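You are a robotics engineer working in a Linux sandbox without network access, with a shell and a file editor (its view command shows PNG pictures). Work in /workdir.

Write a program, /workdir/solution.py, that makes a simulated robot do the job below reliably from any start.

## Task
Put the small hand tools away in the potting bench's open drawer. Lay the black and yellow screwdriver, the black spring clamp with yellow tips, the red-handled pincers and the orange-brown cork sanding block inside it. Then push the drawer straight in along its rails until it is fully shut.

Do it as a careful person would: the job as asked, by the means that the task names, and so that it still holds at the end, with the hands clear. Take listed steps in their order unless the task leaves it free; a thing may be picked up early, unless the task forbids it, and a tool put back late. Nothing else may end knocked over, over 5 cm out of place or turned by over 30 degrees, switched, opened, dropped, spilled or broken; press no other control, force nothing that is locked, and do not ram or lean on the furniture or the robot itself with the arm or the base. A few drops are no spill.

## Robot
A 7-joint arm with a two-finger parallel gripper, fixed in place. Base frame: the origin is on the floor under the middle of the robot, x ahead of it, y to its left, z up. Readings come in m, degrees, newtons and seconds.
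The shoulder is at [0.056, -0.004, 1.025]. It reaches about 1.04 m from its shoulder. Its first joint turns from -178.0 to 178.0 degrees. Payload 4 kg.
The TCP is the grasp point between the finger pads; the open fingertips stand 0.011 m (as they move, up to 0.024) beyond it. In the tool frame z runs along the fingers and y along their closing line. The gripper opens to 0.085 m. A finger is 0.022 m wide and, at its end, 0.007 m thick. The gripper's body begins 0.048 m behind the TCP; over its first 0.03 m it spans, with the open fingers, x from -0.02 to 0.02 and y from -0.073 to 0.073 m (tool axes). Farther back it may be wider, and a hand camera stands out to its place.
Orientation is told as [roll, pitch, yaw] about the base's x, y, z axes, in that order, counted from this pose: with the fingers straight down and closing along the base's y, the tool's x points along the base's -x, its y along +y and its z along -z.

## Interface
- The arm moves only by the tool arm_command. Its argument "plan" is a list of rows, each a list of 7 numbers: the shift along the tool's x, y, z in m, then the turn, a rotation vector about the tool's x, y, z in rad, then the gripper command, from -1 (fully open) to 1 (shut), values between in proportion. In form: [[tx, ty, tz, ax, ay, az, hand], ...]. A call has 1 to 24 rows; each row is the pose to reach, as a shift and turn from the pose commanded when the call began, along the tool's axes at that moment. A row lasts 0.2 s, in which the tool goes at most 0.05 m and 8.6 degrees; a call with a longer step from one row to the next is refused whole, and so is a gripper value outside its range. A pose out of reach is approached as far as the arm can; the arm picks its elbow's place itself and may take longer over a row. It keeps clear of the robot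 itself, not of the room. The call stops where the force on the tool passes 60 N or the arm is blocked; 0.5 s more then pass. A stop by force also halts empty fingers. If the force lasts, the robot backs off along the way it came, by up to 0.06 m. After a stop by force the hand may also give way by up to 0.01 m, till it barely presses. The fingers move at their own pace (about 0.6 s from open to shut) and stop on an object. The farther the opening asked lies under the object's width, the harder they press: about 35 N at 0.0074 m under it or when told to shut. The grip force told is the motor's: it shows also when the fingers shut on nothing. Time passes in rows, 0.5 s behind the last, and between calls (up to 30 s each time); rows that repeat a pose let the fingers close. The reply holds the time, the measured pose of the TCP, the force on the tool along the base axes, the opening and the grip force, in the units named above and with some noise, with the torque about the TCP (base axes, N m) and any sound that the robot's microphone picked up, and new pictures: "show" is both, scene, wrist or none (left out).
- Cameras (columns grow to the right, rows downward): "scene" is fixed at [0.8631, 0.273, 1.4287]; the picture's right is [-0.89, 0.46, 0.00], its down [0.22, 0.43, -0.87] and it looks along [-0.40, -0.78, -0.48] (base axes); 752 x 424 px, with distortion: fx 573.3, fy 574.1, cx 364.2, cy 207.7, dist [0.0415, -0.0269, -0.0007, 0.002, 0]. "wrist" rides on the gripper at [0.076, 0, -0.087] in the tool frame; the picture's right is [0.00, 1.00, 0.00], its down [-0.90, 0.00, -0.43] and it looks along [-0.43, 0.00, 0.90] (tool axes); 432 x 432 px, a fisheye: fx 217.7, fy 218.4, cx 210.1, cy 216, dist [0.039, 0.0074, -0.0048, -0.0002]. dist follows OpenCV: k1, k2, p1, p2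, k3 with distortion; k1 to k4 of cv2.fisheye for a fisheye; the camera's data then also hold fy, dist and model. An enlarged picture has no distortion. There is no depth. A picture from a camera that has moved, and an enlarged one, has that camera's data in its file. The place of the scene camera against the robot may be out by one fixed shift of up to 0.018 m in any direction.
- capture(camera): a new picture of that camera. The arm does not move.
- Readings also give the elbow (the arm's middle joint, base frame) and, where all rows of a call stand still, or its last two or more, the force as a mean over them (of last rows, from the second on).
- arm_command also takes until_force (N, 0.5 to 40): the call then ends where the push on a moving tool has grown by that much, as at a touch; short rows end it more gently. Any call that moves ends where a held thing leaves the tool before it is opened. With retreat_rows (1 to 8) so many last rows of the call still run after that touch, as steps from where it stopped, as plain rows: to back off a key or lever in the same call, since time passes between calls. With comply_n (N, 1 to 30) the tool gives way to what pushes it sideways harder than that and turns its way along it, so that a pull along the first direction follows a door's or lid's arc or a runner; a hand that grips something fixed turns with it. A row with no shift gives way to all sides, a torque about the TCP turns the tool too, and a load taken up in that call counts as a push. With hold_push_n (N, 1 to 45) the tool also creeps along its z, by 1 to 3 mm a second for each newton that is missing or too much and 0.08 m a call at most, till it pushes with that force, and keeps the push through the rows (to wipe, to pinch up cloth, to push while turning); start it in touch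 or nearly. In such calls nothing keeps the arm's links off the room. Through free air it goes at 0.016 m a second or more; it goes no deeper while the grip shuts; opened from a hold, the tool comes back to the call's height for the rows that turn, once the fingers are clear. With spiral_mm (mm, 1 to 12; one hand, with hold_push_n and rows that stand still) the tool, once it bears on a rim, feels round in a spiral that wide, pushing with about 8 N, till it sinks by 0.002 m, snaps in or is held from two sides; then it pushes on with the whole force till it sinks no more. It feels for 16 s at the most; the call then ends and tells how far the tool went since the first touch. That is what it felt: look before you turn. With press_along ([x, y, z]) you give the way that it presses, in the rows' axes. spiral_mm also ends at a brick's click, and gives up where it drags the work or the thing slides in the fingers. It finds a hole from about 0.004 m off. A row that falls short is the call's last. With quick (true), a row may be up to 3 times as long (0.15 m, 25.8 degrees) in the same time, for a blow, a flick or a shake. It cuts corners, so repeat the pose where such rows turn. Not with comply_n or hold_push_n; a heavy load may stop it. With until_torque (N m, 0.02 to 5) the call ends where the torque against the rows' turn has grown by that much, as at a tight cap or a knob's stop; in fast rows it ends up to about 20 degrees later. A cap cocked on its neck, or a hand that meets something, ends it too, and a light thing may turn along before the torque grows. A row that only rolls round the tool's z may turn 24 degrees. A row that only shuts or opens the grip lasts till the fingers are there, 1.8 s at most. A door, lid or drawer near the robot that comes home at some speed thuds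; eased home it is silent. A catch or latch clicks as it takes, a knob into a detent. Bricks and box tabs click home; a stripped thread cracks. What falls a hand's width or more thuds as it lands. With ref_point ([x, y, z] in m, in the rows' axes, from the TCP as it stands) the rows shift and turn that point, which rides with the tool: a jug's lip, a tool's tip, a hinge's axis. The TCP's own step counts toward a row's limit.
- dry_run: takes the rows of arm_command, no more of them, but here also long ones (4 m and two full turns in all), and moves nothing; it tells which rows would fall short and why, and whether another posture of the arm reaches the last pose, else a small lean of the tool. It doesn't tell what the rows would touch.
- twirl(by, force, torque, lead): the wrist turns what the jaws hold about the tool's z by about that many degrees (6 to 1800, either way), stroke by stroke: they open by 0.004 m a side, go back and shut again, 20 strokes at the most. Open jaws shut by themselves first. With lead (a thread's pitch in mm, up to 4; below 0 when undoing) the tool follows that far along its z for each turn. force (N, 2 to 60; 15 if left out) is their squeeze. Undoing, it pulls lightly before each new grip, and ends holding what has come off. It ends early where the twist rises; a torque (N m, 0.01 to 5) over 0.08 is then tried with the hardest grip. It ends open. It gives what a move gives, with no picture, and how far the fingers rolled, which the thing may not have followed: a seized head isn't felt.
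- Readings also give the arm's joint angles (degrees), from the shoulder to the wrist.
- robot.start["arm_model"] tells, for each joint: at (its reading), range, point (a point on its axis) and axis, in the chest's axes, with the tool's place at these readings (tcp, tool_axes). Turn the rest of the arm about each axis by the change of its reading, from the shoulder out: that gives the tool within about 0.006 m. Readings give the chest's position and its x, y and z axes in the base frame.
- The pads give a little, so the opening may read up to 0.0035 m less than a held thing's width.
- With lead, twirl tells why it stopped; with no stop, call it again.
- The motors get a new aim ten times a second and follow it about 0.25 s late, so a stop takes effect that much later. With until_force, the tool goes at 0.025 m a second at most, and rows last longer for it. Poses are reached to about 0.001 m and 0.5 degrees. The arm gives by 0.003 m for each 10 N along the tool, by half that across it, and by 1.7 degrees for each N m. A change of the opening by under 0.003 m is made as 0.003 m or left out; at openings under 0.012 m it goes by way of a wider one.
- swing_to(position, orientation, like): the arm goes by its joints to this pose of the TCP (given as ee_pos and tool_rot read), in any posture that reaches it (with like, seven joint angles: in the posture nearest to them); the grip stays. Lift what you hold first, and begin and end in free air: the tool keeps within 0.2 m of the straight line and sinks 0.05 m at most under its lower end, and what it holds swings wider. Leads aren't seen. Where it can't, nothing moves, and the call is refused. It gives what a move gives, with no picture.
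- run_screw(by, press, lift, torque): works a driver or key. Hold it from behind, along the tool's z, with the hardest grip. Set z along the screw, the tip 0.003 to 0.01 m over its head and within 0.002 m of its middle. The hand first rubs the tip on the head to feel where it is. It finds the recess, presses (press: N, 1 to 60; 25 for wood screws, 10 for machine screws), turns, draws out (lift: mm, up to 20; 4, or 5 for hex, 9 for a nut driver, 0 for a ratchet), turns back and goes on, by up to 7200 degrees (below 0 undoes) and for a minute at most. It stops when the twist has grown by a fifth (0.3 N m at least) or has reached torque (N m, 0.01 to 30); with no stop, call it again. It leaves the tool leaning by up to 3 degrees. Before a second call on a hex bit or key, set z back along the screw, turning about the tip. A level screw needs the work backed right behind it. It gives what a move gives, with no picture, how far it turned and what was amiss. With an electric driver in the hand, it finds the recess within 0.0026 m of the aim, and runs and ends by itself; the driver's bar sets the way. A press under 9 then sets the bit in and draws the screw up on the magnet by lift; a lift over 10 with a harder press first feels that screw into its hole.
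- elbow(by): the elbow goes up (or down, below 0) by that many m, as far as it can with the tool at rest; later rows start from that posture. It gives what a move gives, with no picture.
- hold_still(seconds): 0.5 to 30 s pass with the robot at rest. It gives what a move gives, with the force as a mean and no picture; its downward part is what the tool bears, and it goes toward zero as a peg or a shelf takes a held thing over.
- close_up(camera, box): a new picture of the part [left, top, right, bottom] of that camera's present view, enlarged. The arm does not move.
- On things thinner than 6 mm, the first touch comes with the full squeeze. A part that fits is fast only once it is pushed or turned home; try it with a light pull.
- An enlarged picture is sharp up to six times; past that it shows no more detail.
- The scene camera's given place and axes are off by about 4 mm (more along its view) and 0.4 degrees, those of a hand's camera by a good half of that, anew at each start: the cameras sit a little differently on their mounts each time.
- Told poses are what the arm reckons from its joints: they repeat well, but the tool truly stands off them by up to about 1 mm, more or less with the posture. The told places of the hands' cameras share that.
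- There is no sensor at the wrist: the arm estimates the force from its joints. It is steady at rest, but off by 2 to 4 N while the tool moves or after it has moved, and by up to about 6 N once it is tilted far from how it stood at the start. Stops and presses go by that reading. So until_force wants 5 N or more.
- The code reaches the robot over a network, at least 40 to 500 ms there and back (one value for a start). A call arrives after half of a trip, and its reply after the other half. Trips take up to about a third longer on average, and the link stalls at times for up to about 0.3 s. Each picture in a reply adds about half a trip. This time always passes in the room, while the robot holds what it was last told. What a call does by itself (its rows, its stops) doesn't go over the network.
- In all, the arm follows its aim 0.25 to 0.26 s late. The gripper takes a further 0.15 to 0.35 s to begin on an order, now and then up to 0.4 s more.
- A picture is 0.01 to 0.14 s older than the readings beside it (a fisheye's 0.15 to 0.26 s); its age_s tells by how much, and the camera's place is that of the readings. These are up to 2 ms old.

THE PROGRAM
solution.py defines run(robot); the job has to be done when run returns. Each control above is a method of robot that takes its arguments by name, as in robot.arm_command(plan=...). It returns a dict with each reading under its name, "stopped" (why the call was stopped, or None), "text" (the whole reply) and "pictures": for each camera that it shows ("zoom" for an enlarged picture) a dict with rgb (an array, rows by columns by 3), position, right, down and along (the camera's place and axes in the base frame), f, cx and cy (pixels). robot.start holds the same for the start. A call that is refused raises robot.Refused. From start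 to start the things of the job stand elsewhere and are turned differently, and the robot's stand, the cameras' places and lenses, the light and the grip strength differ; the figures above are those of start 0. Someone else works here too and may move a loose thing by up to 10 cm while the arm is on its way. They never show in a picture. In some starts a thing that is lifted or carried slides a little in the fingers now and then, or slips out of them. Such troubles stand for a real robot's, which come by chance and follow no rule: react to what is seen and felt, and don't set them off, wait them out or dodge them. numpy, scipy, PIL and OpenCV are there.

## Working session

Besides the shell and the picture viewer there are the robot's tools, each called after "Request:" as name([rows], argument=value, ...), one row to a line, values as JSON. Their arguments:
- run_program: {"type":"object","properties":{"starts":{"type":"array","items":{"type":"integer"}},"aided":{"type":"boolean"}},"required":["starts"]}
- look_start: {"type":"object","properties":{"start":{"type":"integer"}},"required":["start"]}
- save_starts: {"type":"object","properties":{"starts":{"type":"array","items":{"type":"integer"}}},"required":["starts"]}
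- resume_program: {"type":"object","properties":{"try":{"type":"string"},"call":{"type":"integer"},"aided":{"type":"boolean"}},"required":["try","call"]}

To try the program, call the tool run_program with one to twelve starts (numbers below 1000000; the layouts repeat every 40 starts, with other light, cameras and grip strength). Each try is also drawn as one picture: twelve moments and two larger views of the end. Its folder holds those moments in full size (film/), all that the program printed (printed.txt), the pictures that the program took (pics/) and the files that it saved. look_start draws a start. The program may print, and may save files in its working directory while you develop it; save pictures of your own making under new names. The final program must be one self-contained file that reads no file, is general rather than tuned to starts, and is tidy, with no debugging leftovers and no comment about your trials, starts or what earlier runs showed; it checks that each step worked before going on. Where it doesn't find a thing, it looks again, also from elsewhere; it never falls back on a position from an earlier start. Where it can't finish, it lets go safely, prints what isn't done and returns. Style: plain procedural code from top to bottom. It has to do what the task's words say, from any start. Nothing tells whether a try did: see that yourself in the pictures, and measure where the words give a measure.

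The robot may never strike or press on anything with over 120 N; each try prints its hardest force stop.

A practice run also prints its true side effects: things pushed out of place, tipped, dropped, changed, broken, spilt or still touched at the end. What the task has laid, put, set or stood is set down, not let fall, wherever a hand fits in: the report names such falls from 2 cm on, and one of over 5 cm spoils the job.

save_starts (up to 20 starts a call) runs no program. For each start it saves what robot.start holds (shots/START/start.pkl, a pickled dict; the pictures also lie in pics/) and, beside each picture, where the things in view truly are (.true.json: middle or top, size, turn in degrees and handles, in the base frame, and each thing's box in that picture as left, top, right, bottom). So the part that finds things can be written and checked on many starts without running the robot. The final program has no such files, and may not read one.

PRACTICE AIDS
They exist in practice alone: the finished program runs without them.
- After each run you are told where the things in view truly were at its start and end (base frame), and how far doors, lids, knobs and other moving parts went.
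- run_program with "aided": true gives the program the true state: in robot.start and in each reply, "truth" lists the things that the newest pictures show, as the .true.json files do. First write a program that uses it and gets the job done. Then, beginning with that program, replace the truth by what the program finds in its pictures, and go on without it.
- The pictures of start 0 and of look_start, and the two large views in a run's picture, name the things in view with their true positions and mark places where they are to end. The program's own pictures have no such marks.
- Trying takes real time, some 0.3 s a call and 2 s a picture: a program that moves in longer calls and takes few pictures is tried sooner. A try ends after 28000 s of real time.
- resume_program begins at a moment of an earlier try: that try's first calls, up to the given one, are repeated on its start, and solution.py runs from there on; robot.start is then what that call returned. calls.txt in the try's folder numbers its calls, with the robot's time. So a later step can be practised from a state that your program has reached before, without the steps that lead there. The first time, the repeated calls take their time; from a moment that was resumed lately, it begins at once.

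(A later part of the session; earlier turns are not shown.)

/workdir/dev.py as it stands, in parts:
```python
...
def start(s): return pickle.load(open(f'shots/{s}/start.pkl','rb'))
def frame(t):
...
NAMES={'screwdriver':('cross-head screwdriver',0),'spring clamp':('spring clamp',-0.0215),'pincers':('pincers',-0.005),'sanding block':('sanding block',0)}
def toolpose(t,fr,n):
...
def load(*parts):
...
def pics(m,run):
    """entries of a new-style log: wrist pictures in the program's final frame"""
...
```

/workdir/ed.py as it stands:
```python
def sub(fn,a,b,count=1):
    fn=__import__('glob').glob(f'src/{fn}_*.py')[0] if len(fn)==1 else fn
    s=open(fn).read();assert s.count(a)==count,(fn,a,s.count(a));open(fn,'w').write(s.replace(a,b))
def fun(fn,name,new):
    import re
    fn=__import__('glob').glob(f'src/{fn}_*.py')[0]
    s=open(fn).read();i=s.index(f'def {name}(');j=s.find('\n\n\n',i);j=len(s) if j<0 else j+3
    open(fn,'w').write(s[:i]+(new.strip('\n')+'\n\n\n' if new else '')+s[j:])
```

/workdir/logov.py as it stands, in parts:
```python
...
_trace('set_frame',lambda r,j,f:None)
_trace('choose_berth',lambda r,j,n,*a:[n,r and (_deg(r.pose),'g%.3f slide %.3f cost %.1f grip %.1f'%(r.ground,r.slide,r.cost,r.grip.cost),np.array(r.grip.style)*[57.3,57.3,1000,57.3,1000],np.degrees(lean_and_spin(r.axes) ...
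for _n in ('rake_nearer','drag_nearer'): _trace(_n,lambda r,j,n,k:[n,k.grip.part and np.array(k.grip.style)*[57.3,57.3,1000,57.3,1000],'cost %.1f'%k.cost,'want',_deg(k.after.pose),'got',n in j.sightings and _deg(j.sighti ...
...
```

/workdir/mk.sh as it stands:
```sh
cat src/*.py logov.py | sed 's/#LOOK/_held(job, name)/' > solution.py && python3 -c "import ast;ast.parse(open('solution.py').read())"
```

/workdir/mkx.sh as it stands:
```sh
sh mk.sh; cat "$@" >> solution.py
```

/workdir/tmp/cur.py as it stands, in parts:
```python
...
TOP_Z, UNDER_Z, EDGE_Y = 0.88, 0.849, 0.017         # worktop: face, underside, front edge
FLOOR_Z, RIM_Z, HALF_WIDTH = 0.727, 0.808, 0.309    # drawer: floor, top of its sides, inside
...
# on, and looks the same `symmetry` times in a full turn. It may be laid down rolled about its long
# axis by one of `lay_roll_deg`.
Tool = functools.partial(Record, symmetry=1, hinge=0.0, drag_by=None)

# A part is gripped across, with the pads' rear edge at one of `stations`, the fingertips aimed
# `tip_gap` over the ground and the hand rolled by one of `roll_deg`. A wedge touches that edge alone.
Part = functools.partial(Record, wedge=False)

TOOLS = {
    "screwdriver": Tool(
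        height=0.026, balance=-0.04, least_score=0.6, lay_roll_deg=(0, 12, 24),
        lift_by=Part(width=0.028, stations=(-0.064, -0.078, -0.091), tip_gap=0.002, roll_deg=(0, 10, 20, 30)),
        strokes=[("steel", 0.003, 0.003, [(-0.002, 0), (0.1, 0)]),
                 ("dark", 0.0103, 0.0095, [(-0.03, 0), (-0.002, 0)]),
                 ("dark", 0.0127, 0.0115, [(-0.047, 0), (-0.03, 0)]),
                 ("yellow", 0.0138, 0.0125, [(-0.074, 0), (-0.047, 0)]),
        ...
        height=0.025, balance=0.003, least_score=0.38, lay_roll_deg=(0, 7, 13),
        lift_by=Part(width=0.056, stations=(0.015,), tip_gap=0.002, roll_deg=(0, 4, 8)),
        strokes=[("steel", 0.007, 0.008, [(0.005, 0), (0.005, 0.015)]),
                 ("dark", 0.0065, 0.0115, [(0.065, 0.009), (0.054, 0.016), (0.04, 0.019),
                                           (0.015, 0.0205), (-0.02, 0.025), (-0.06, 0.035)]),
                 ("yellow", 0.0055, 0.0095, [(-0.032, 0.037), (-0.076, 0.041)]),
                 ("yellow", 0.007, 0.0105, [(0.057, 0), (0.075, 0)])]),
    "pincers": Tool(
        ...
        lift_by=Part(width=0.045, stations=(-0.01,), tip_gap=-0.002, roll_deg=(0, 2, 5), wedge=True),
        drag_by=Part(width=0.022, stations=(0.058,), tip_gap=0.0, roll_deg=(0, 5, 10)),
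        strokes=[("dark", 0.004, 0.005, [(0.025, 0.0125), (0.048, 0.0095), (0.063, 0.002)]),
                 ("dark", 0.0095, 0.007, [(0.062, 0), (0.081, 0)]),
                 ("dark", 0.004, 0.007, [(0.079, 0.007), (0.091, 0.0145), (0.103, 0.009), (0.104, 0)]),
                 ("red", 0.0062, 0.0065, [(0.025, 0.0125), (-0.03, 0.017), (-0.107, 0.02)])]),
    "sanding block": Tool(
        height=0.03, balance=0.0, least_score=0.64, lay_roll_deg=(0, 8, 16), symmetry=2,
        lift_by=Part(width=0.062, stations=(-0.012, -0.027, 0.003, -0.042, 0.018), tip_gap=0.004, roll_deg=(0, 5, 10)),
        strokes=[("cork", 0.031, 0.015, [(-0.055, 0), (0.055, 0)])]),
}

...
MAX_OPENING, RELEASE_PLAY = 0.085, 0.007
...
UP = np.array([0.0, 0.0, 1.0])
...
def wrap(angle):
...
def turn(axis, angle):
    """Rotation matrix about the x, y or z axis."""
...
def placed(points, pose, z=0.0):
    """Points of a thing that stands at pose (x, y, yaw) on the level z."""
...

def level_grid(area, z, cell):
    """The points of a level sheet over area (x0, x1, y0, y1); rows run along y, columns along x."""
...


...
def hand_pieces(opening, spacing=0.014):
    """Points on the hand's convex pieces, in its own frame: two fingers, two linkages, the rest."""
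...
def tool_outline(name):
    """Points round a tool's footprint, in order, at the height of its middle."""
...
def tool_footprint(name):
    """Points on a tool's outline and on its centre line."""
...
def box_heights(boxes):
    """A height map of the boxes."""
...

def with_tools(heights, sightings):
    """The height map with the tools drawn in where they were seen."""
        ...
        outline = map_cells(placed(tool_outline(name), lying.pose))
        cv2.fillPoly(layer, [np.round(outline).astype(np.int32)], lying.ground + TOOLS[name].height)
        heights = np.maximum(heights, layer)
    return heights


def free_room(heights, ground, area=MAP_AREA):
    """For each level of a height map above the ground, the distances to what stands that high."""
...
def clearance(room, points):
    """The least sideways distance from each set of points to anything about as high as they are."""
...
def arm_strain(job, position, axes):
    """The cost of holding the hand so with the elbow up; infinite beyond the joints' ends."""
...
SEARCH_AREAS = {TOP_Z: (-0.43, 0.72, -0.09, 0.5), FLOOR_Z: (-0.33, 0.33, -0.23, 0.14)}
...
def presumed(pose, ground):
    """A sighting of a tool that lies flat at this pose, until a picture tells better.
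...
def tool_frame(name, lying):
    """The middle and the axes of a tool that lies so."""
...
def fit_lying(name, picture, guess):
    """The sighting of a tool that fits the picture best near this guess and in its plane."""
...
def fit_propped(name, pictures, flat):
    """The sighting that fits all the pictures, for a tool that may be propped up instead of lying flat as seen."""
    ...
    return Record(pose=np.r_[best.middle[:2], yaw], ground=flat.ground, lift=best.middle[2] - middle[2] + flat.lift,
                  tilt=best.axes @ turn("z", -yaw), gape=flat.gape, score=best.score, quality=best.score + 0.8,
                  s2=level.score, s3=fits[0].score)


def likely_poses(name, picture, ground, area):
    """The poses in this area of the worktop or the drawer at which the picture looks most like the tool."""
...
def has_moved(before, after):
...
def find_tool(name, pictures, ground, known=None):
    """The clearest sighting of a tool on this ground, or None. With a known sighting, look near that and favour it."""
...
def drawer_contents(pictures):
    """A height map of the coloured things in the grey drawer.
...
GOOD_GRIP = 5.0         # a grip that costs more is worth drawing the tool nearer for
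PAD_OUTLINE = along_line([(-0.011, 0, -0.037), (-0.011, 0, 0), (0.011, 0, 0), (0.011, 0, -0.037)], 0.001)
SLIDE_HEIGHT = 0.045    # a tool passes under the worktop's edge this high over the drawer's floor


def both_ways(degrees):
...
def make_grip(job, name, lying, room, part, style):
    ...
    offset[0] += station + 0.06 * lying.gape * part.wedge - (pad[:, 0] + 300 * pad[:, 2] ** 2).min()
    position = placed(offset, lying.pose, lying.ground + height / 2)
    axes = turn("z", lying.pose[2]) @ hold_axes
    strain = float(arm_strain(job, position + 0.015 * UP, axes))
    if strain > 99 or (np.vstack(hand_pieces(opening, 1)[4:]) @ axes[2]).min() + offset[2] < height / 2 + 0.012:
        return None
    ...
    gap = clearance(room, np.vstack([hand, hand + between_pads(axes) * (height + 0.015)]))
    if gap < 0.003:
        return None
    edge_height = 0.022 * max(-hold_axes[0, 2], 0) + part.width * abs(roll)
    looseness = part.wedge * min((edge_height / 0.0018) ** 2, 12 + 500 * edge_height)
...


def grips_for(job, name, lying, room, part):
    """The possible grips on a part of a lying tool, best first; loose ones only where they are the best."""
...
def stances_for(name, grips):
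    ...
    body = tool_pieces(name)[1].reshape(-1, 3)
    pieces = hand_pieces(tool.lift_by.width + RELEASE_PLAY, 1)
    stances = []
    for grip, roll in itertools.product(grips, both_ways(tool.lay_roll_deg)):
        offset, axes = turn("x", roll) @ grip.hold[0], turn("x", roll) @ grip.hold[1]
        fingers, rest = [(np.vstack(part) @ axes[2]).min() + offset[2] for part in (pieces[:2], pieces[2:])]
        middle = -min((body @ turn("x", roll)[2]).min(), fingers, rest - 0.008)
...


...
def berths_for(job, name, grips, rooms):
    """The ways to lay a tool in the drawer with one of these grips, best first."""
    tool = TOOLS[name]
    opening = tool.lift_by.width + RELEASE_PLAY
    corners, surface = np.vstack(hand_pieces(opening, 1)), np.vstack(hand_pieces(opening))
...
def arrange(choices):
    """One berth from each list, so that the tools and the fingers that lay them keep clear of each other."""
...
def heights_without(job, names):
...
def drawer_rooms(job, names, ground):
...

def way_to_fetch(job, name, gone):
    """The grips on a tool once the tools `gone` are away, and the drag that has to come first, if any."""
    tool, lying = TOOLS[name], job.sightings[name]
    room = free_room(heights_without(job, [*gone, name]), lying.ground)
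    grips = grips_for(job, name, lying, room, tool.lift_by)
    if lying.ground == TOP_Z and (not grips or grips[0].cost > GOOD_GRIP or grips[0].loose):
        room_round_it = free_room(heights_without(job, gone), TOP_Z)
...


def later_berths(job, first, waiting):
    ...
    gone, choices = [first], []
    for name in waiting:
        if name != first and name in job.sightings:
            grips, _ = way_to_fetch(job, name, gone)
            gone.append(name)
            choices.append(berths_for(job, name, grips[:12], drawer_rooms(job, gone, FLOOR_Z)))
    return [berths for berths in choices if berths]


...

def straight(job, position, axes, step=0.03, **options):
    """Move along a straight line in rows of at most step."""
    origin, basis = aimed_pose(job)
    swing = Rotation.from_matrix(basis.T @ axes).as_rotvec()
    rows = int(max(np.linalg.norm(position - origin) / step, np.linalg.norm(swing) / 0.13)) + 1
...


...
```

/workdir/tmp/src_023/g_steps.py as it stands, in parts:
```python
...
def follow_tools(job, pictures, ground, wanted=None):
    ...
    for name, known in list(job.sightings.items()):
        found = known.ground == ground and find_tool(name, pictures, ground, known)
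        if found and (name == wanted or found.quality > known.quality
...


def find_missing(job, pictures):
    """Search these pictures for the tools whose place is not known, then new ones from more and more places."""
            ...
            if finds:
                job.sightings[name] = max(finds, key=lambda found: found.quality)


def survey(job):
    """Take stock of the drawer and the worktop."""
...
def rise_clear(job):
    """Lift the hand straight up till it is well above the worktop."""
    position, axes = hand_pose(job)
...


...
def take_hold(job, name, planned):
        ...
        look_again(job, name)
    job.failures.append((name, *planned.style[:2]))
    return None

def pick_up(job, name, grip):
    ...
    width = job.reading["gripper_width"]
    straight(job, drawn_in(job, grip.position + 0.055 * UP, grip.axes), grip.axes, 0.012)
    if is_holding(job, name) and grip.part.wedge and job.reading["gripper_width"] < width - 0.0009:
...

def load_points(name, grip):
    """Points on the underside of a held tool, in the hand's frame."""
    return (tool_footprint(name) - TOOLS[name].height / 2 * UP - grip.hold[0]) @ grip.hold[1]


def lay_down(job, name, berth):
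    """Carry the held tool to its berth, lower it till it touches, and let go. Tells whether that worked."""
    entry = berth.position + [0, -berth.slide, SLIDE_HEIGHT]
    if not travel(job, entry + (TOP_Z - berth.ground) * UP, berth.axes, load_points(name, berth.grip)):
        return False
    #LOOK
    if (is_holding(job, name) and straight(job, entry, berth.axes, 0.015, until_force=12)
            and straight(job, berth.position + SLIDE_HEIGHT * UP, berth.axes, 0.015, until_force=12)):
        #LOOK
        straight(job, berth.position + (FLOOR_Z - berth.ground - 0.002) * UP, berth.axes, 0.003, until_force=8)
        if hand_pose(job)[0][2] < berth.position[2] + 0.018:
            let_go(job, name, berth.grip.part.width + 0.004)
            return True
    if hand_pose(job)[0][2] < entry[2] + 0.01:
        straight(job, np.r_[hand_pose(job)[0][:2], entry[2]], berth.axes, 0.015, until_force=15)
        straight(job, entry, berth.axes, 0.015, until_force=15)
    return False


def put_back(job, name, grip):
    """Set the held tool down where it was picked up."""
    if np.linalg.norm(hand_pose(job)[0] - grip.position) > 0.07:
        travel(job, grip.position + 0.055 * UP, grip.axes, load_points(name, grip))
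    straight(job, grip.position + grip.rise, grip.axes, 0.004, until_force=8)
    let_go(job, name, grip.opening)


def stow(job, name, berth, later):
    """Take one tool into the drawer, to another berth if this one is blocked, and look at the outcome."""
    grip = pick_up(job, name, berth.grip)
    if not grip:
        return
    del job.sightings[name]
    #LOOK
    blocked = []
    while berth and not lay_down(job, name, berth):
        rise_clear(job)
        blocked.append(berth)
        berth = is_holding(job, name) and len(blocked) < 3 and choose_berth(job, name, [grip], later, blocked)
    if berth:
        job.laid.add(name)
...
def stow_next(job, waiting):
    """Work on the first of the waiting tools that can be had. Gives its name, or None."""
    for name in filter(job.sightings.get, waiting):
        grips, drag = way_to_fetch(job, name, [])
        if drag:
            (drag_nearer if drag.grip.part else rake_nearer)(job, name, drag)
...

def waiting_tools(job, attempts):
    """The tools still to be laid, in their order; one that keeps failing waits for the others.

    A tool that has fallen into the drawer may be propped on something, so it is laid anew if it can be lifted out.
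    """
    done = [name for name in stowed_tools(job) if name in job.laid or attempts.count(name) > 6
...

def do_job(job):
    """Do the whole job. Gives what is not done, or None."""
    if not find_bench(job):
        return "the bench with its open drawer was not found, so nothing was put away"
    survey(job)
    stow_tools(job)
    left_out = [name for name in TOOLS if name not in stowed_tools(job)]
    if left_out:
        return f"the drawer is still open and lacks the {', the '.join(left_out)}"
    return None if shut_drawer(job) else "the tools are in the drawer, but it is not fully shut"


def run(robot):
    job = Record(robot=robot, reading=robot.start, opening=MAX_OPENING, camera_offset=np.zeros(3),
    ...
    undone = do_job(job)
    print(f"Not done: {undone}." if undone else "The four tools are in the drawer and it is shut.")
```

```bash
cd /workdir && cat > tmp/e6.py <<'E'
from ed import *
# ---- head
sub('a','''# axis by one of `lay_roll_deg`.
Tool = functools.partial(Record, symmetry=1, hinge=0.0, drag_by=None)''','''# axis by one of `lay_roll_deg`. Its `spare_parts` serve to grip it where it has fallen among things.
Tool = functools.partial(Record, symmetry=1, hinge=0.0, drag_by=None)''')
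sub('a','''# A part is gripped across, with the pads' rear edge at one of `stations`, the fingertips aimed
# `tip_gap` over the ground and the hand rolled by one of `roll_deg`. A wedge touches that edge alone.
Part = functools.partial(Record, wedge=False)''','''# A part lies at y = `aside`. It is gripped across, with the pads' rear edge at one of `stations`, the
# fingertips aimed `tip_gap` over the ground and the hand rolled by one of `roll_deg`. A wedge touches
# that edge alone.
Part = functools.partial(Record, wedge=False, aside=0.0)''')
sub('a','''tip_gap=0.002, roll_deg=(0, 10, 20, 30)),
''','''tip_gap=0.002, roll_deg=(0, 10, 20, 30)),
        spare_parts=[Part(width=0.023, stations=(-0.032, -0.05, -0.1), tip_gap=0.001, roll_deg=(0, 20, 38)),
                     Part(width=0.006, stations=(0.003, 0.018), tip_gap=0.002, roll_deg=(0, 20, 38))],
''')
sub('a','''tip_gap=0.002, roll_deg=(0, 4, 8)),
''','''tip_gap=0.002, roll_deg=(0, 4, 8)),
        spare_parts=[Part(width=0.052, stations=(0.032,), tip_gap=0.006, roll_deg=(0, 4, 8)),
                     Part(width=0.062, stations=(-0.015,), tip_gap=0.006, roll_deg=(0, 4, 8)),
                     *(Part(width=0.014, aside=y, stations=(0.02,), tip_gap=0.004, roll_deg=(0, 8, 16))
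                       for y in (-0.02, 0.02))],
''')
sub('a','''tip_gap=0.0, roll_deg=(0, 5, 10)),
''','''tip_gap=0.0, roll_deg=(0, 5, 10)),
        spare_parts=[Part(width=0.046, stations=(-0.03,), tip_gap=-0.002, roll_deg=(0, 2, 5), wedge=True),
                     *(Part(width=0.013, aside=y, stations=(-0.03, -0.045), tip_gap=-0.001, roll_deg=(0, 12, 18, 25))
                       for y in (-0.0165, 0.0165))],
''')
sub('a','''tip_gap=0.004, roll_deg=(0, 5, 10)),
''','''tip_gap=0.004, roll_deg=(0, 5, 10)),
        spare_parts=[Part(width=0.062, stations=(-0.012, -0.058, 0.036), tip_gap=0.002, roll_deg=(0, 8, 16))],
''')
# ---- shapes
sub('b','''lying.ground + TOOLS[name].height)
        heights''','''top_of(name, lying))
        heights''')
sub('b','''def with_tools(heights''','''def top_of(name, lying):
    return lying.ground + TOOLS[name].height + 2 * max(lying.lift, 0)


def with_tools(heights''')
# ---- see
sub('d''','''quality=best.score + 0.8,
                  s2=level.score, s3=fits[0].score)''','''quality=best.score + 0.8)''') if 0 else None
sub('d','''quality=best.score + 0.8,
                  s2=level.score, s3=fits[0].score)''','''quality=best.score + 0.8)''')
fun('d','find_tool','''def find_tool(name, pictures, ground, known=None, strictness=1.0):
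    """The clearest sighting of a tool on this ground, or None. With a known sighting, look near that and favour it."""
    tool = TOOLS[name]
    area = np.repeat(known.pose[:2], 2) + (-0.2, 0.2, -0.2, 0.2) if known else SEARCH_AREAS[ground]
    fits = [fit_lying(name, picture, known) for picture in pictures if known]
    if not known or known.tilt[2, 2] > 0.999:
        fits += [fit_lying(name, picture, presumed(pose, ground)) for picture in pictures
                 for pose in likely_poses(name, picture, ground, area)]
    for fit in fits if known else ():
        fit.pose[2] = known.pose[2] + wrap((fit.pose[2] - known.pose[2]) * tool.symmetry) / tool.symmetry
    clear = [fit for fit in fits if fit.score > strictness * tool.least_score and fit.shown > 0.5]
    expected = [fit for fit in fits if fit.score > 0.8 * tool.least_score and fit.shown > 0.3
                and known and not has_moved(known, fit)]
    ranked = [(fit.quality, fit) for fit in clear] + [(fit.quality + 0.12, fit) for fit in expected]
    return max(ranked, key=lambda entry: entry[0])[1] if ranked else None
''')
# ---- plan
sub('e','''this high over the drawer's floor
''','''this high over the drawer's floor
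LIFT = 0.055 * UP       # a gripped tool is first raised by this
''')
sub('e','''    position = placed(offset, lying.pose, lying.ground + height / 2)
    axes = turn("z", lying.pose[2]) @ hold_axes
    strain = float(arm_strain(job, position + 0.015 * UP, axes))
    if strain > 99 or (np.vstack(hand_pieces(opening, 1)[4:]) @ axes[2]).min() + offset[2] < height / 2 + 0.012:''',
'''    offset[1] += part.aside + np.sign(part.aside) * 0.05 * lying.gape
    middle, tool_axes = tool_frame(name, lying)
    position, axes = middle + tool_axes @ offset, tool_axes @ hold_axes
    strain = float(arm_strain(job, position + 0.015 * UP, axes))
    if strain > 99 or (np.vstack(hand_pieces(opening, 1)[4:]) @ hold_axes[2]).min() + offset[2] < height / 2 + 0.012:''')
sub('e','''    if gap < 0.003:
        return None
    edge_height''','''    if gap < 0.003 or hand[:, 2].min() < lying.ground - 0.004:
        return None
    edge_height''')
sub('e','''    pieces = hand_pieces(tool.lift_by.width + RELEASE_PLAY, 1)
    stances = []
    for grip, roll in itertools.product(grips, both_ways(tool.lay_roll_deg)):
''','''    stances = []
    for grip, roll in itertools.product(grips, both_ways(tool.lay_roll_deg)):
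        pieces = hand_pieces(grip.part.width + RELEASE_PLAY, 1)
''')
sub('e','''    """The ways to lay a tool in the drawer with one of these grips, best first."""
    tool = TOOLS[name]
    opening = tool.lift_by.width + RELEASE_PLAY''','''    """The ways to lay a tool in the drawer with one of these grips, best first."""
    tool = TOOLS[name]
    opening = max((grip.part.width for grip in grips), default=0) + RELEASE_PLAY''')
sub('e','''def way_to_fetch(job, name, gone):
    """The grips on a tool once the tools `gone` are away, and the drag that has to come first, if any."""
    tool, lying = TOOLS[name], job.sightings[name]
    room = free_room(heights_without(job, [*gone, name]), lying.ground)
    grips = grips_for(job, name, lying, room, tool.lift_by)
    if lying.ground == TOP_Z and (not grips or grips[0].cost > GOOD_GRIP or grips[0].loose):''',
'''def grips_in_drawer(job, name, heights):
    """The grips on the part of a fallen tool that is best to get at, if possible clear of slim things too."""
    tool, lying = TOOLS[name], job.sightings[name]
    choices = []
    for toll, room in ((0, free_room(np.maximum(heights, job.drawer), FLOOR_Z)), (12, free_room(heights, FLOOR_Z))):
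        for part in [tool.lift_by] + (tool.spare_parts if lying.gape < 0.1 else []):
            if grips := grips_for(job, name, lying, room, part):
                choices.append((toll + grips[0].cost + 6 * (part != tool.lift_by) + 4 * job.failures.count(part), grips))
    return min(choices, key=lambda choice: choice[0])[1] if choices else []


def way_to_fetch(job, name, gone):
    """The grips on a tool once the tools `gone` are away, and the drag that has to come first, if any."""
    tool, lying = TOOLS[name], job.sightings[name]
    heights = heights_without(job, [*gone, name])
    if lying.ground < TOP_Z:
        return grips_in_drawer(job, name, heights), None
    room = free_room(heights, TOP_Z)
    grips = grips_for(job, name, lying, room, tool.lift_by)
    if not grips or grips[0].cost > GOOD_GRIP or grips[0].loose:''')
fun('e','choose_berth','''def load_points(name, grip):
    """Points on the underside of a held tool, in the hand's frame."""
    return (tool_footprint(name) - TOOLS[name].height / 2 * UP - grip.hold[0]) @ grip.hold[1]


def can_shift(job, name, berth, rooms):
    """Whether a tool lifted off the drawer's floor can go straight to this berth."""
    poses = line_of_poses((berth.grip.position + LIFT, berth.grip.axes), (berth.position + LIFT, berth.axes), 0.02)
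    bodies = [(rooms.whole, np.vstack(hand_pieces(berth.grip.part.width))), (rooms.floor, load_points(name, berth.grip))]
    return (all(clearance(room, np.vstack([body @ a.T + p for p, a in poses])) >= 0.003 for room, body in bodies)
            and all(arm_strain(job, *pose) < 99 for pose in poses))


def is_under_worktop(name, lying):
    middle, axes = tool_frame(name, lying)
    outline = tool_outline(name) @ axes.T + middle
    return ((outline[:, 1] > EDGE_Y - 0.005) & (outline[:, 2] < UNDER_Z)).any()


def choose_berth(job, name, grips, later, blocked=()):
    """The best berth that leaves room for later tools; on top of other things only if the floor is full.

    A tool that is low in the drawer already stays low on its way there if it can; the berth is then `direct`.
    """
    lying = job.sightings.get(name)
    for ground in (FLOOR_Z, FLOOR_Z + 0.016, FLOOR_Z + 0.03):
        rooms = drawer_rooms(job, [name], ground)
        berths = [berth for berth in berths_for(job, name, grips, rooms)
                  if all(np.linalg.norm(berth.position - other.position) > 0.025
                         and np.linalg.norm(berth.pose[:2] - other.pose[:2]) > 0.025 for other in blocked)]
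        for berth in berths:
            berth.direct = lying and top_of(name, lying) < RIM_Z and can_shift(job, name, berth, rooms)
        if any(berth.direct for berth in berths) or lying and is_under_worktop(name, lying):
            berths = [berth for berth in berths if berth.direct]
        if berths:
            return arrange([berths, *later])[0]
    return None
''')
sub('a','''def level_grid(''','''def line_of_poses(start, end, step):
    """The poses (position, axes) that lead straight from start to end in shifts of at most step."""
    swing = Rotation.from_matrix(start[1].T @ end[1]).as_rotvec()
    count = int(max(np.linalg.norm(end[0] - start[0]) / step, np.linalg.norm(swing) / 0.13)) + 1
    return [(start[0] + (end[0] - start[0]) * t, start[1] @ Rotation.from_rotvec(swing * t).as_matrix())
            for t in np.arange(1, count + 1) / count]


def level_grid(''')
fun('f','straight','''def straight(job, position, axes, step=0.03, **options):
    """Move along a straight line in rows of at most step."""
    return follow(job, line_of_poses(aimed_pose(job), (position, axes), step), **options)
''')
# ---- steps
s=open('src/g_steps.py').read();i=s.index('def load_points');j=s.index('def lay_down');open('src/g_steps.py','w').write(s[:i]+s[j:])
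sub('g','''def find_missing(job''','''def examine(job, name, pose):
    """Look closely at a tool that has fallen into the drawer near this pose, and note how it lies, if it is there."""
    x = np.clip(pose[0], -0.1, 0.2)
    pictures = look_from(job, [(x - 0.13, -0.2, 0.93), (x, -0.09, 0.95), (x + 0.13, -0.2, 0.93)])
    flat = find_tool(name, pictures, FLOOR_Z, presumed(pose, FLOOR_Z), 0.5)
    job.sightings.pop(name, None)
    if flat and (found := fit_propped(name, pictures, flat)).score > TOOLS[name].least_score:
        job.sightings[name] = found


def find_missing(job''')
sub('g','''                job.sightings[name] = max(finds, key=lambda found: found.quality)
''','''                job.sightings[name] = max(finds, key=lambda found: found.quality)
            elif places is DRAWER_VIEWS and (hint := find_tool(name, pictures, FLOOR_Z, strictness=0.5)):
                examine(job, name, hint.pose)
''')
sub('g','''    job.failures.append((name, *planned.style[:2]))''','''    job.failures += [(name, *planned.style[:2]), planned.part]''')
sub('g','''grip.position + 0.055 * UP''','''grip.position + LIFT''',2)
fun('g','lay_down','''def set_down(job, name, berth):
    """Lower the held tool till it touches, and let go unless that is too soon. Tells whether it was let go."""
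    #LOOK
    straight(job, berth.position + (FLOOR_Z - berth.ground - 0.002) * UP, berth.axes, 0.003, until_force=8)
    landed = hand_pose(job)[0][2] < berth.position[2] + 0.018
    if landed:
        let_go(job, name, berth.grip.part.width + 0.004)
    return landed


def shift_over(job, name, berth):
    """Move the held tool low through the drawer and set it down, or else come back. Tells whether it was laid."""
    if straight(job, berth.position + LIFT, berth.axes, 0.012, until_force=12):
        if set_down(job, name, berth):
            return True
        straight(job, berth.position + LIFT, berth.axes, 0.012, until_force=15)
    if is_holding(job, name):
        straight(job, berth.grip.position + LIFT, berth.grip.axes, 0.012, until_force=15)
    return False


def lay_down(job, name, berth):
    """Carry the held tool over the drawer, take it down to its berth and set it down. Tells whether that worked."""
    entry = berth.position + [0, -berth.slide, SLIDE_HEIGHT]
    if not travel(job, entry + (TOP_Z - berth.ground) * UP, berth.axes, load_points(name, berth.grip)):
        return False
    #LOOK
    if (is_holding(job, name) and straight(job, entry, berth.axes, 0.015, until_force=12)
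            and straight(job, berth.position + SLIDE_HEIGHT * UP, berth.axes, 0.015, until_force=12)
            and set_down(job, name, berth)):
        return True
    if hand_pose(job)[0][2] < entry[2] + 0.01:
        straight(job, np.r_[hand_pose(job)[0][:2], entry[2]], berth.axes, 0.015, until_force=15)
        straight(job, entry, berth.axes, 0.015, until_force=15)
    return False


def deliver(job, name, berth, later):
    """Lay the held tool in its berth, or in another if that is blocked. Gives the berth where it lies, or None."""
    if berth.direct:
        return berth if shift_over(job, name, berth) else None
    blocked = []
    while berth and not lay_down(job, name, berth):
        rise_clear(job)
        blocked.append(berth)
        if not is_holding(job, name) or len(blocked) == 3:
            return None
        berth = choose_berth(job, name, [berth.grip], later, blocked)
    return berth
''')
sub('g','''    """Take one tool into the drawer, to another berth if this one is blocked, and look at the outcome."""''','''    """Take one tool to its berth in the drawer and look at the outcome."""''')
sub('g','''    blocked = []
    while berth and not lay_down(job, name, berth):
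        rise_clear(job)
        blocked.append(berth)
        berth = is_holding(job, name) and len(blocked) < 3 and choose_berth(job, name, [grip], later, blocked)
''','''    berth = deliver(job, name, berth, later)
''')
sub('g','''    for name in filter(job.sightings.get, waiting):
        grips, drag = way_to_fetch(job, name, [])
''','''    for name in waiting:
        if name in stowed_tools(job):
            examine(job, name, job.sightings[name].pose)
        if name not in job.sightings:
            continue
        grips, drag = way_to_fetch(job, name, [])
''')
fun('g','waiting_tools','''def waiting_tools(job, attempts):
    """The tools still to be laid, fallen ones too, in their order; one that keeps failing waits for the others."""
    return sorted((name for name in TOOLS if name not in job.laid or name not in stowed_tools(job)),
                  key=lambda name: attempts.count(name) // 5)
''')
fun('g','do_job','''def do_job(job):
    """Do the whole job. Gives a list of what is not done."""
    if not find_bench(job):
        return ["the bench with its open drawer was not found, so nothing was put away"]
    survey(job)
    stow_tools(job)
    inside = [name for name in stowed_tools(job) if top_of(name, job.sightings[name]) < RIM_Z]
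    undone = [f"the {name} could not be " + ("laid anew after a fall" if name in inside else "put into the drawer")
              for name in waiting_tools(job, [])]
    if len(inside) < len(TOOLS):
        return undone + ["the drawer is left open"]
    return undone if shut_drawer(job) else undone + ["the drawer is not fully shut"]
''')
sub('g','''    print(f"Not done: {undone}." if undone''','''    print(f"Not done: {'; '.join(undone)}." if undone''')
E
sed -i "/if 0 else None/d; /^sub('d''','''quality/d" tmp/e6.py; grep -n "s2=level" tmp/e6.py; python3 - < tmp/e6.py
cat > tmp/p3.py <<'E'
from dev import *
import time,sys,os
from multiprocessing import Pool
m=load()
S=pickle.load(open('tmp/falls.pkl','rb'))
def one(i):
    s=S[i];n=s['name'];P=s['P'];F=s['F']
    fn=f'tmp/fall{i}.pkl'
    if not os.path.exists(fn):
        f=m.find_tool(n,P[:2],m.FLOOR_Z,strictness=0.5);f=m.find_tool(n,P[2:],m.FLOOR_Z,m.presumed(f.pose,m.FLOOR_Z),0.5)
        D=[d for d in pics(m,s['run']) if 'survey' in d.who][:2]
        pickle.dump((m.fit_propped(n,P[2:],f),m.drawer_contents([d.get() for d in D])),open(fn,'wb'))
    g,dr=pickle.load(open(fn,'rb'))
    job=m.Record(drawer=np.maximum(dr,m.box_heights(m.DRAWER_WALLS)),bench=m.box_heights([m.WORKTOP,*m.VICE]),sightings={},failures=[]);m.set_frame(job,F)
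    for o in m.TOOLS: job.sightings[o]=m.presumed(toolpose(s['truth'],(F[:2],F[2]),o),m.TOP_Z if s['truth'][NAMES[o][0]]['centre'][2]>0.87 else m.FLOOR_Z)
    job.sightings[n]=g;m.map_drawer(job,P[:2])
    t0=time.time();grips,_=m.way_to_fetch(job,n,[]);t1=time.time()
    b=grips and m.choose_berth(job,n,grips,[])
    return '%2d %s %.2f %.0fs %.0fs '%(i,n[:4],g.score,t1-t0,time.time()-t1)+(str(len(grips)) if not b else 'w%.0f a%.0f %s gcost %.1f berth %s cost %.1f direct %s'%(b.grip.part.width*1000,b.grip.part.aside*1000,(np.array(b.grip.style)*[57.3,57.3,1000,57.3,1000]).round().astype(int),b.grip.cost,(b.pose*[1000,1000,57.3]).round(),b.cost,b.direct))
with Pool(2) as p: print('\n'.join(p.map(one,range(len(S)),1)))
E
time python3 - < tmp/p3.py
```

```text
45:                  s2=level.score, s3=fits[0].score)''','''quality=best.score + 0.8)''')
 0 scre 0.74 4s 5s w6 a0 [  0 -20  18 -20  12] gcost 9.2 berth [ -6. -84.   0.] cost 9.9 direct True
 1 spri 0.48 1s 4s w56 a0 [180 -30  15   4  22] gcost 4.8 berth [ 63. -51.  50.] cost 7.9 direct True
 2 pinc 0.77 0s 1s w45 a0 [180   0 -10  -2  22] gcost 5.1 berth [  69.  -96. -120.] cost 18.8 direct True
 3 sand 0.84 3s 0s 0
 4 scre 0.82 2s 4s w28 a0 [  0  20 -91  30  22] gcost 13.5 berth [126. -27.  10.] cost 13.6 direct True
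 5 spri 0.48 1s 3s w14 a-20 [180  40  20  16  22] gcost 3.3 berth [-48.   0. -10.] cost 5.4 direct True
 6 pinc 0.76 2s 1s w45 a0 [  0   0 -10   0  22] gcost 0.3 berth [  51. -126.  -30.] cost 14.3 direct False
 7 scre 0.67 2s 6s w28 a0 [180  -6 -91  30  12] gcost 15.2 berth [   6. -159. -170.] cost 15.4 direct True
 8 spri 0.47 2s 4s w52 a0 [180  13  32   0  22] gcost 0.2 berth [  60.  -42. -100.] cost 0.6 direct True
 9 pinc 0.81 2s 1s w45 a0 [  0  20 -10   0  12] gcost 6.4 berth [ 93. -39.  40.] cost 12.6 direct True
10 sand 0.79 2s 1s w62 a0 [  0  40 -58  16  22] gcost 19.6 berth [ 93.   6. 120.] cost 25.9 direct True
11 scre 0.73 3s 11s w28 a0 [180   0 -64   0  22] gcost 0.0 berth [  -3.  -78. -180.] cost 0.2 direct True
12 spri 0.57 2s 4s w62 a0 [  0  40 -15  -4  22] gcost 3.2 berth [ 12. -18. 120.] cost 6.1 direct True
13 pinc 0.81 2s 1s w13 a16 [180 -13 -45 -25  12] gcost 12.9 berth [  15.  -21. -180.] cost 13.7 direct True
14 sand 0.82 2s 6s w62 a0 [  0  20 -12   0  22] gcost 4.4 berth [ 21. -30. 120.] cost 7.5 direct True
15 scre 0.74 4s 9s w28 a0 [  0   0 -91  10  22] gcost 3.0 berth [ -12.  -72. -180.] cost 3.3 direct True
16 spri 0.50 1s 0s 0
17 pinc 0.79 2s 0s 0
18 sand 0.80 3s 0s 0
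19 scre 0.80 2s 4s w28 a0 [  0   0 -64 -30  22] gcost 10.5 berth [ -48.  -48. -160.] cost 10.7 direct True
20 spri 0.46 3s 7s w56 a0 [180  13  15  -4  22] gcost 1.0 berth [  60.  -72. -110.] cost 1.3 direct True
21 pinc 0.79 3s 1s w45 a0 [180   0 -10  -2  12] gcost 7.1 berth [-135.  -60. -160.] cost 12.4 direct True
22 scre 0.76 5s 6s w28 a0 [  0 -30 -64   0  22] gcost 3.0 berth [   3.  -72. -170.] cost 3.4 direct True
23 spri 0.47 1s 7s w14 a-20 [180 -13  20  16  22] gcost 1.0 berth [-45.  -3. -10.] cost 2.8 direct True
24 pinc 0.83 2s 0s 0
25 sand 0.81 3s 0s 0
26 scre 0.73 4s 11s w28 a0 [180  -6 -64   0  22] gcost 0.0 berth [  -3.  -81. -180.] cost 0.3 direct True
27 spri 0.54 1s 6s w14 a-20 [ 0 30 20 16 22] gcost 1.5 berth [ 72. -24.  20.] cost 3.1 direct True
real	6m9.629s
user	11m54.506s
sys	0m12.198s
```

```bash
cd /workdir && sed -i "s/^_trace('lay_down'.*/&\n_trace('shift_over',lambda r,j,n,*a:[n,r])/; s/^_trace('find_missing'.*/&\n_trace('examine',lambda r,j,n,p:_sh(r,j,None,FLOOR_Z,n)+[n in j.sightings and ('lift %.3f tilt %.0f'%(j.sightings[n].lift,np.degrees(np.arccos(min(1,j.sightings[n].tilt[2,2])))))])/; s/'g%.3f slide %.3f cost %.1f grip %.1f'%(r.ground,r.slide,r.cost,r.grip.cost)/'g%.3f slide %.3f cost %.1f grip %.1f w%.0f'%(r.ground,r.slide,r.cost,r.grip.cost,r.grip.part.width*1000)/" logov.py && sh mkx.sh drop.py && python3 -c "import solution"
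```

```text
(no output)
```

Request:
run_program(starts=[82,85,93,104,105], aided=true)

```text
start 82: the program ran to its end; ended at 570 s after 201 calls; force stops 0; side effects: sanding block was dropped, not set down; picture: runs/025_start82/film.png
truly, at the start (base frame, m): cross-head screwdriver middle [0.593, 0.552, 0.893], turned 4.0 degrees; left potting bench drawer inside top [0.412, 0.453, 0.727], turned -45.0 degrees; spring clamp middle [0.628, 0.418, 0.892], turned 51.0 degrees; pincers middle [0.692, 0.284, 0.887], turned -146.0 degrees; sanding block middle [0.489, 0.786, 0.895], turned -146.0 degrees; left potting bench drawer middle [0.344, 0.385, 0.759], slid to 0.3 (shut 0.0, open 0.385); vice screw bar middle [0.168, 0.621, 0.926], turned to 0.0 degrees (shut 0.0, open 200.0); folding rule middle [0.237, 0.448, 0.744], turned -45.0 degrees; vice jaw middle [0.221, 0.674, 0.95], slid to 0.0 (shut 0.0, open 0.08); pencil middle [0.301, 0.483, 0.731], turned -45.0 degrees; masking tape middle [0.456, 0.257, 0.739], turned -45.0 degrees
truly, at the end (base frame, m): left potting bench drawer middle [0.556, 0.597, 0.759], slid to 0.0 (shut 0.0, open 0.385); vice screw bar middle [0.168, 0.621, 0.926], turned to 0.0 degrees (shut 0.0, open 200.0); vice jaw middle [0.221, 0.674, 0.95], slid to 0.0 (shut 0.0, open 0.08)
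truly, parts that move: left potting bench drawer slides from 0 (shut) to 385 (open) mm: 300 at the start, -0 to 300 on the way, 0 at the end; vice screw bar turns from 0 (shut) to 200 (open) degrees: 0 at the start, 0 to 0 on the way, 0 at the end; vice jaw slides from 0 (shut) to 80 (open) mm: 0 at the start, 0 to 0 on the way, 0 at the end; pincers handle turns from 0 (shut) to 35 (open) degrees: 0 at the start, 0 to 0 on the way, -0 at the end; right potting bench drawer slides from 0 (shut) to 385 (open) mm: 0 at the start, 0 to 0 on the way, 0 at the end
The screwdriver slipped out of the fingers.
The spring clamp slipped out of the fingers.
The pincers slipped out of the fingers.
The sanding block slipped out of the fingers.
Not done: the sanding block could not be laid anew after a fall.

start 85: the program ran to its end; ended at 636 s after 201 calls; force stops 0; side effects: pencil was pushed out of place; sanding block was dropped, not set down; pincers was dropped, not set down; picture: runs/025_start85/film.png
truly, at the start (base frame, m): cross-head screwdriver middle [0.672, -0.46, 0.893], turned -45.0 degrees; left potting bench drawer inside top [0.559, -0.377, 0.727], turned -135.0 degrees; spring clamp middle [0.643, -0.586, 0.892], turned -94.0 degrees; pincers middle [0.429, -0.596, 0.887], turned -107.0 degrees; sanding block middle [0.718, -0.398, 0.895], turned 133.0 degrees; left potting bench drawer middle [0.491, -0.308, 0.759], slid to 0.3 (shut 0.0, open 0.385)
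truly, at the end (base frame, m): left potting bench drawer middle [0.703, -0.52, 0.759], slid to 0.0 (shut 0.0, open 0.385); vice screw bar middle [0.727, -0.133, 0.926], turned to 0.0 degrees (shut 0.0, open 200.0); vice jaw middle [0.78, -0.186, 0.95], slid to 0.0 (shut 0.0, open 0.08)
truly, parts that move: left potting bench drawer slides from 0 (shut) to 385 (open) mm: 300 at the start, 0 to 300 on the way, 0 at the end; pincers handle turns from 0 (shut) to 35 (open) degrees: 0 at the start, 0 to 6.1 on the way, 0.2 at the end; vice screw bar turns from 0 (shut) to 200 (open) degrees: 0 at the start, 0 to 0 on the way, 0 at the end; vice jaw slides from 0 (shut) to 80 (open) mm: 0 at the start, 0 to 0 on the way, 0 at the end
The screwdriver slipped out of the fingers.
The spring clamp slipped out of the fingers.
The pincers slipped out of the fingers.
The sanding block slipped out of the fingers.
The four tools are in the drawer and it is shut.

start 93: the program ran to its end; ended at 1078 s after 345 calls; force stops 0; side effects: pincers tipped; picture: runs/025_start93/film.png
truly, at the start (base frame, m): cross-head screwdriver middle [0.495, 0.565, 0.893], turned 45.0 degrees; left potting bench drawer inside top [0.412, 0.453, 0.727], turned -45.0 degrees; spring clamp middle [0.57, 0.459, 0.892], turned -144.0 degrees; pincers middle [0.701, 0.385, 0.887], turned 34.0 degrees; sanding block middle [0.459, 0.662, 0.895], turned 88.0 degrees; left potting bench drawer middle [0.344, 0.385, 0.759], slid to 0.3 (shut 0.0, open 0.385); vice screw bar middle [0.168, 0.621, 0.926], turned to 0.0 degrees (shut 0.0, open 200.0); vice jaw middle [0.221, 0.674, 0.95], slid to 0.0 (shut 0.0, open 0.08); folding rule middle [0.237, 0.448, 0.744],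 turned -45.0 degrees
truly, at the end (base frame, m): left potting bench drawer middle [0.556, 0.597, 0.759], slid to 0.0 (shut 0.0, open 0.385); vice screw bar middle [0.168, 0.621, 0.926], turned to 0.0 degrees (shut 0.0, open 200.0); vice jaw middle [0.221, 0.674, 0.95], slid to 0.0 (shut 0.0, open 0.08)
truly, parts that move: left potting bench drawer slides from 0 (shut) to 385 (open) mm: 300 at the start, -0 to 300.4 on the way, 0 at the end; vice screw bar turns from 0 (shut) to 200 (open) degrees: 0 at the start, 0 to 0 on the way, 0 at the end; vice jaw slides from 0 (shut) to 80 (open) mm: 0 at the start, 0 to 0 on the way, 0 at the end; pincers handle turns from 0 (shut) to 35 (open) degrees: 0 at the start, 0 to 34.7 on the way, 26.6 at the end
The screwdriver slipped out of the fingers.
The spring clamp slipped out of the fingers.
The pincers slipped out of the fingers.
The pincers slipped out of the fingers.
The sanding block slipped out of the fingers.
The pincers slipped out of the fingers.
The pincers slipped out of the fingers.
The pincers slipped out of the fingers.
Not done: the pincers could not be laid anew after a fall.

start 104: the program ran to its end; ended at 716 s after 225 calls; force stops 0; side effects: none; picture: runs/025_start104/film.png
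truly, at the start (base frame, m): cross-head screwdriver middle [0.851, -0.089, 0.893], turned -80.0 degrees; left potting bench drawer inside top [0.612, -0.171, 0.727], turned -90.0 degrees; spring clamp middle [0.772, -0.366, 0.892], turned 87.0 degrees; pincers middle [0.7, -0.547, 0.887], turned 16.0 degrees; sanding block middle [0.736, -0.067, 0.895], turned 152.0 degrees; left potting bench drawer middle [0.515, -0.171, 0.759], slid to 0.3 (shut 0.0, open 0.385); vice screw bar middle [0.558, 0.12, 0.926], turned to 0.0 degrees (shut 0.0, open 200.0); vice jaw middle [0.633, 0.12, 0.95], slid to 0.0 (shut 0.0, open 0.08); folding rule middle [0.484, -0.051, 0.744], turned -90.0 degrees; pencil middle [0.554, -0.071, 0.731], turned -90.0 degrees
truly, at the end (base frame, m): left potting bench drawer middle [0.815, -0.171, 0.759], slid to -0.0 (shut 0.0, open 0.385); vice screw bar middle [0.558, 0.12, 0.926], turned to 0.0 degrees (shut 0.0, open 200.0); vice jaw middle [0.633, 0.12, 0.95], slid to 0.0 (shut 0.0, open 0.08)
truly, parts that move: left potting bench drawer slides from 0 (shut) to 385 (open) mm: 300 at the start, -0 to 300 on the way, -0 at the end; vice screw bar turns from 0 (shut) to 200 (open) degrees: 0 at the start, 0 to 0 on the way, 0 at the end; vice jaw slides from 0 (shut) to 80 (open) mm: 0 at the start, 0 to 0 on the way, 0 at the end; pincers handle turns from 0 (shut) to 35 (open) degrees: 0 at the start, 0 to 3.8 on the way, 0 at the end; right potting bench drawer slides from 0 (shut) to 385 (open) mm: 0 at the start, 0 to 0 on the way, 0 at the end
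The screwdriver slipped out of the fingers.
The spring clamp slipped out of the fingers.
The spring clamp slipped out of the fingers.
The pincers slipped out of the fingers.
The sanding block slipped out of the fingers.
The four tools are in the drawer and it is shut.

start 105: the program ran to its end; ended at 815 s after 269 calls; force stops 0; side effects: pincers tipped; pencil was pushed out of place; picture: runs/025_start105/film.png
truly, at the start (base frame, m): cross-head screwdriver middle [0.795, 0.082, 0.893], turned 157.0 degrees; left potting bench drawer inside top [0.612, 0.029, 0.727], turned -90.0 degrees; spring clamp middle [0.696, -0.04, 0.892], turned 153.0 degrees; pincers middle [0.72, -0.217, 0.887], turned -126.0 degrees; sanding block middle [0.734, 0.194, 0.895], turned 0.0 degrees; left potting bench drawer middle [0.515, 0.029, 0.759], slid to 0.3 (shut 0.0, open 0.385); pincers handle middle [0.711, -0.203, 0.887], turned to 0.0 degrees (shut 0.0, open 35.0); masking tape middle [0.504, -0.141, 0.739], turned -90.0 degrees
truly, at the end (base frame, m): left potting bench drawer middle [0.815, 0.029, 0.759], slid to 0.0 (shut 0.0, open 0.385); vice screw bar middle [0.558, 0.32, 0.926], turned to 0.0 degrees (shut 0.0, open 200.0); vice jaw middle [0.633, 0.32, 0.95], slid to 0.0 (shut 0.0, open 0.08)
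truly, parts that move: left potting bench drawer slides from 0 (shut) to 385 (open) mm: 300 at the start, -0 to 300.1 on the way, 0 at the end; pincers handle turns from 0 (shut) to 35 (open) degrees: 0 at the start, 0 to 35 on the way, 0 at the end; vice screw bar turns from 0 (shut) to 200 (open) degrees: 0 at the start, 0 to 0 on the way, 0 at the end; vice jaw slides from 0 (shut) to 80 (open) mm: 0 at the start, 0 to 0 on the way, 0 at the end; right potting bench drawer slides from 0 (shut) to 385 (open) mm: 0 at the start, 0 to 0 on the way, 0 at the end
The screwdriver slipped out of the fingers.
The spring clamp slipped out of the fingers.
The pincers slipped out of the fingers.
The sanding block slipped out of the fingers.
The sanding block slipped out of the fingers.
Not done: the screwdriver could not be laid anew after a fall.
```

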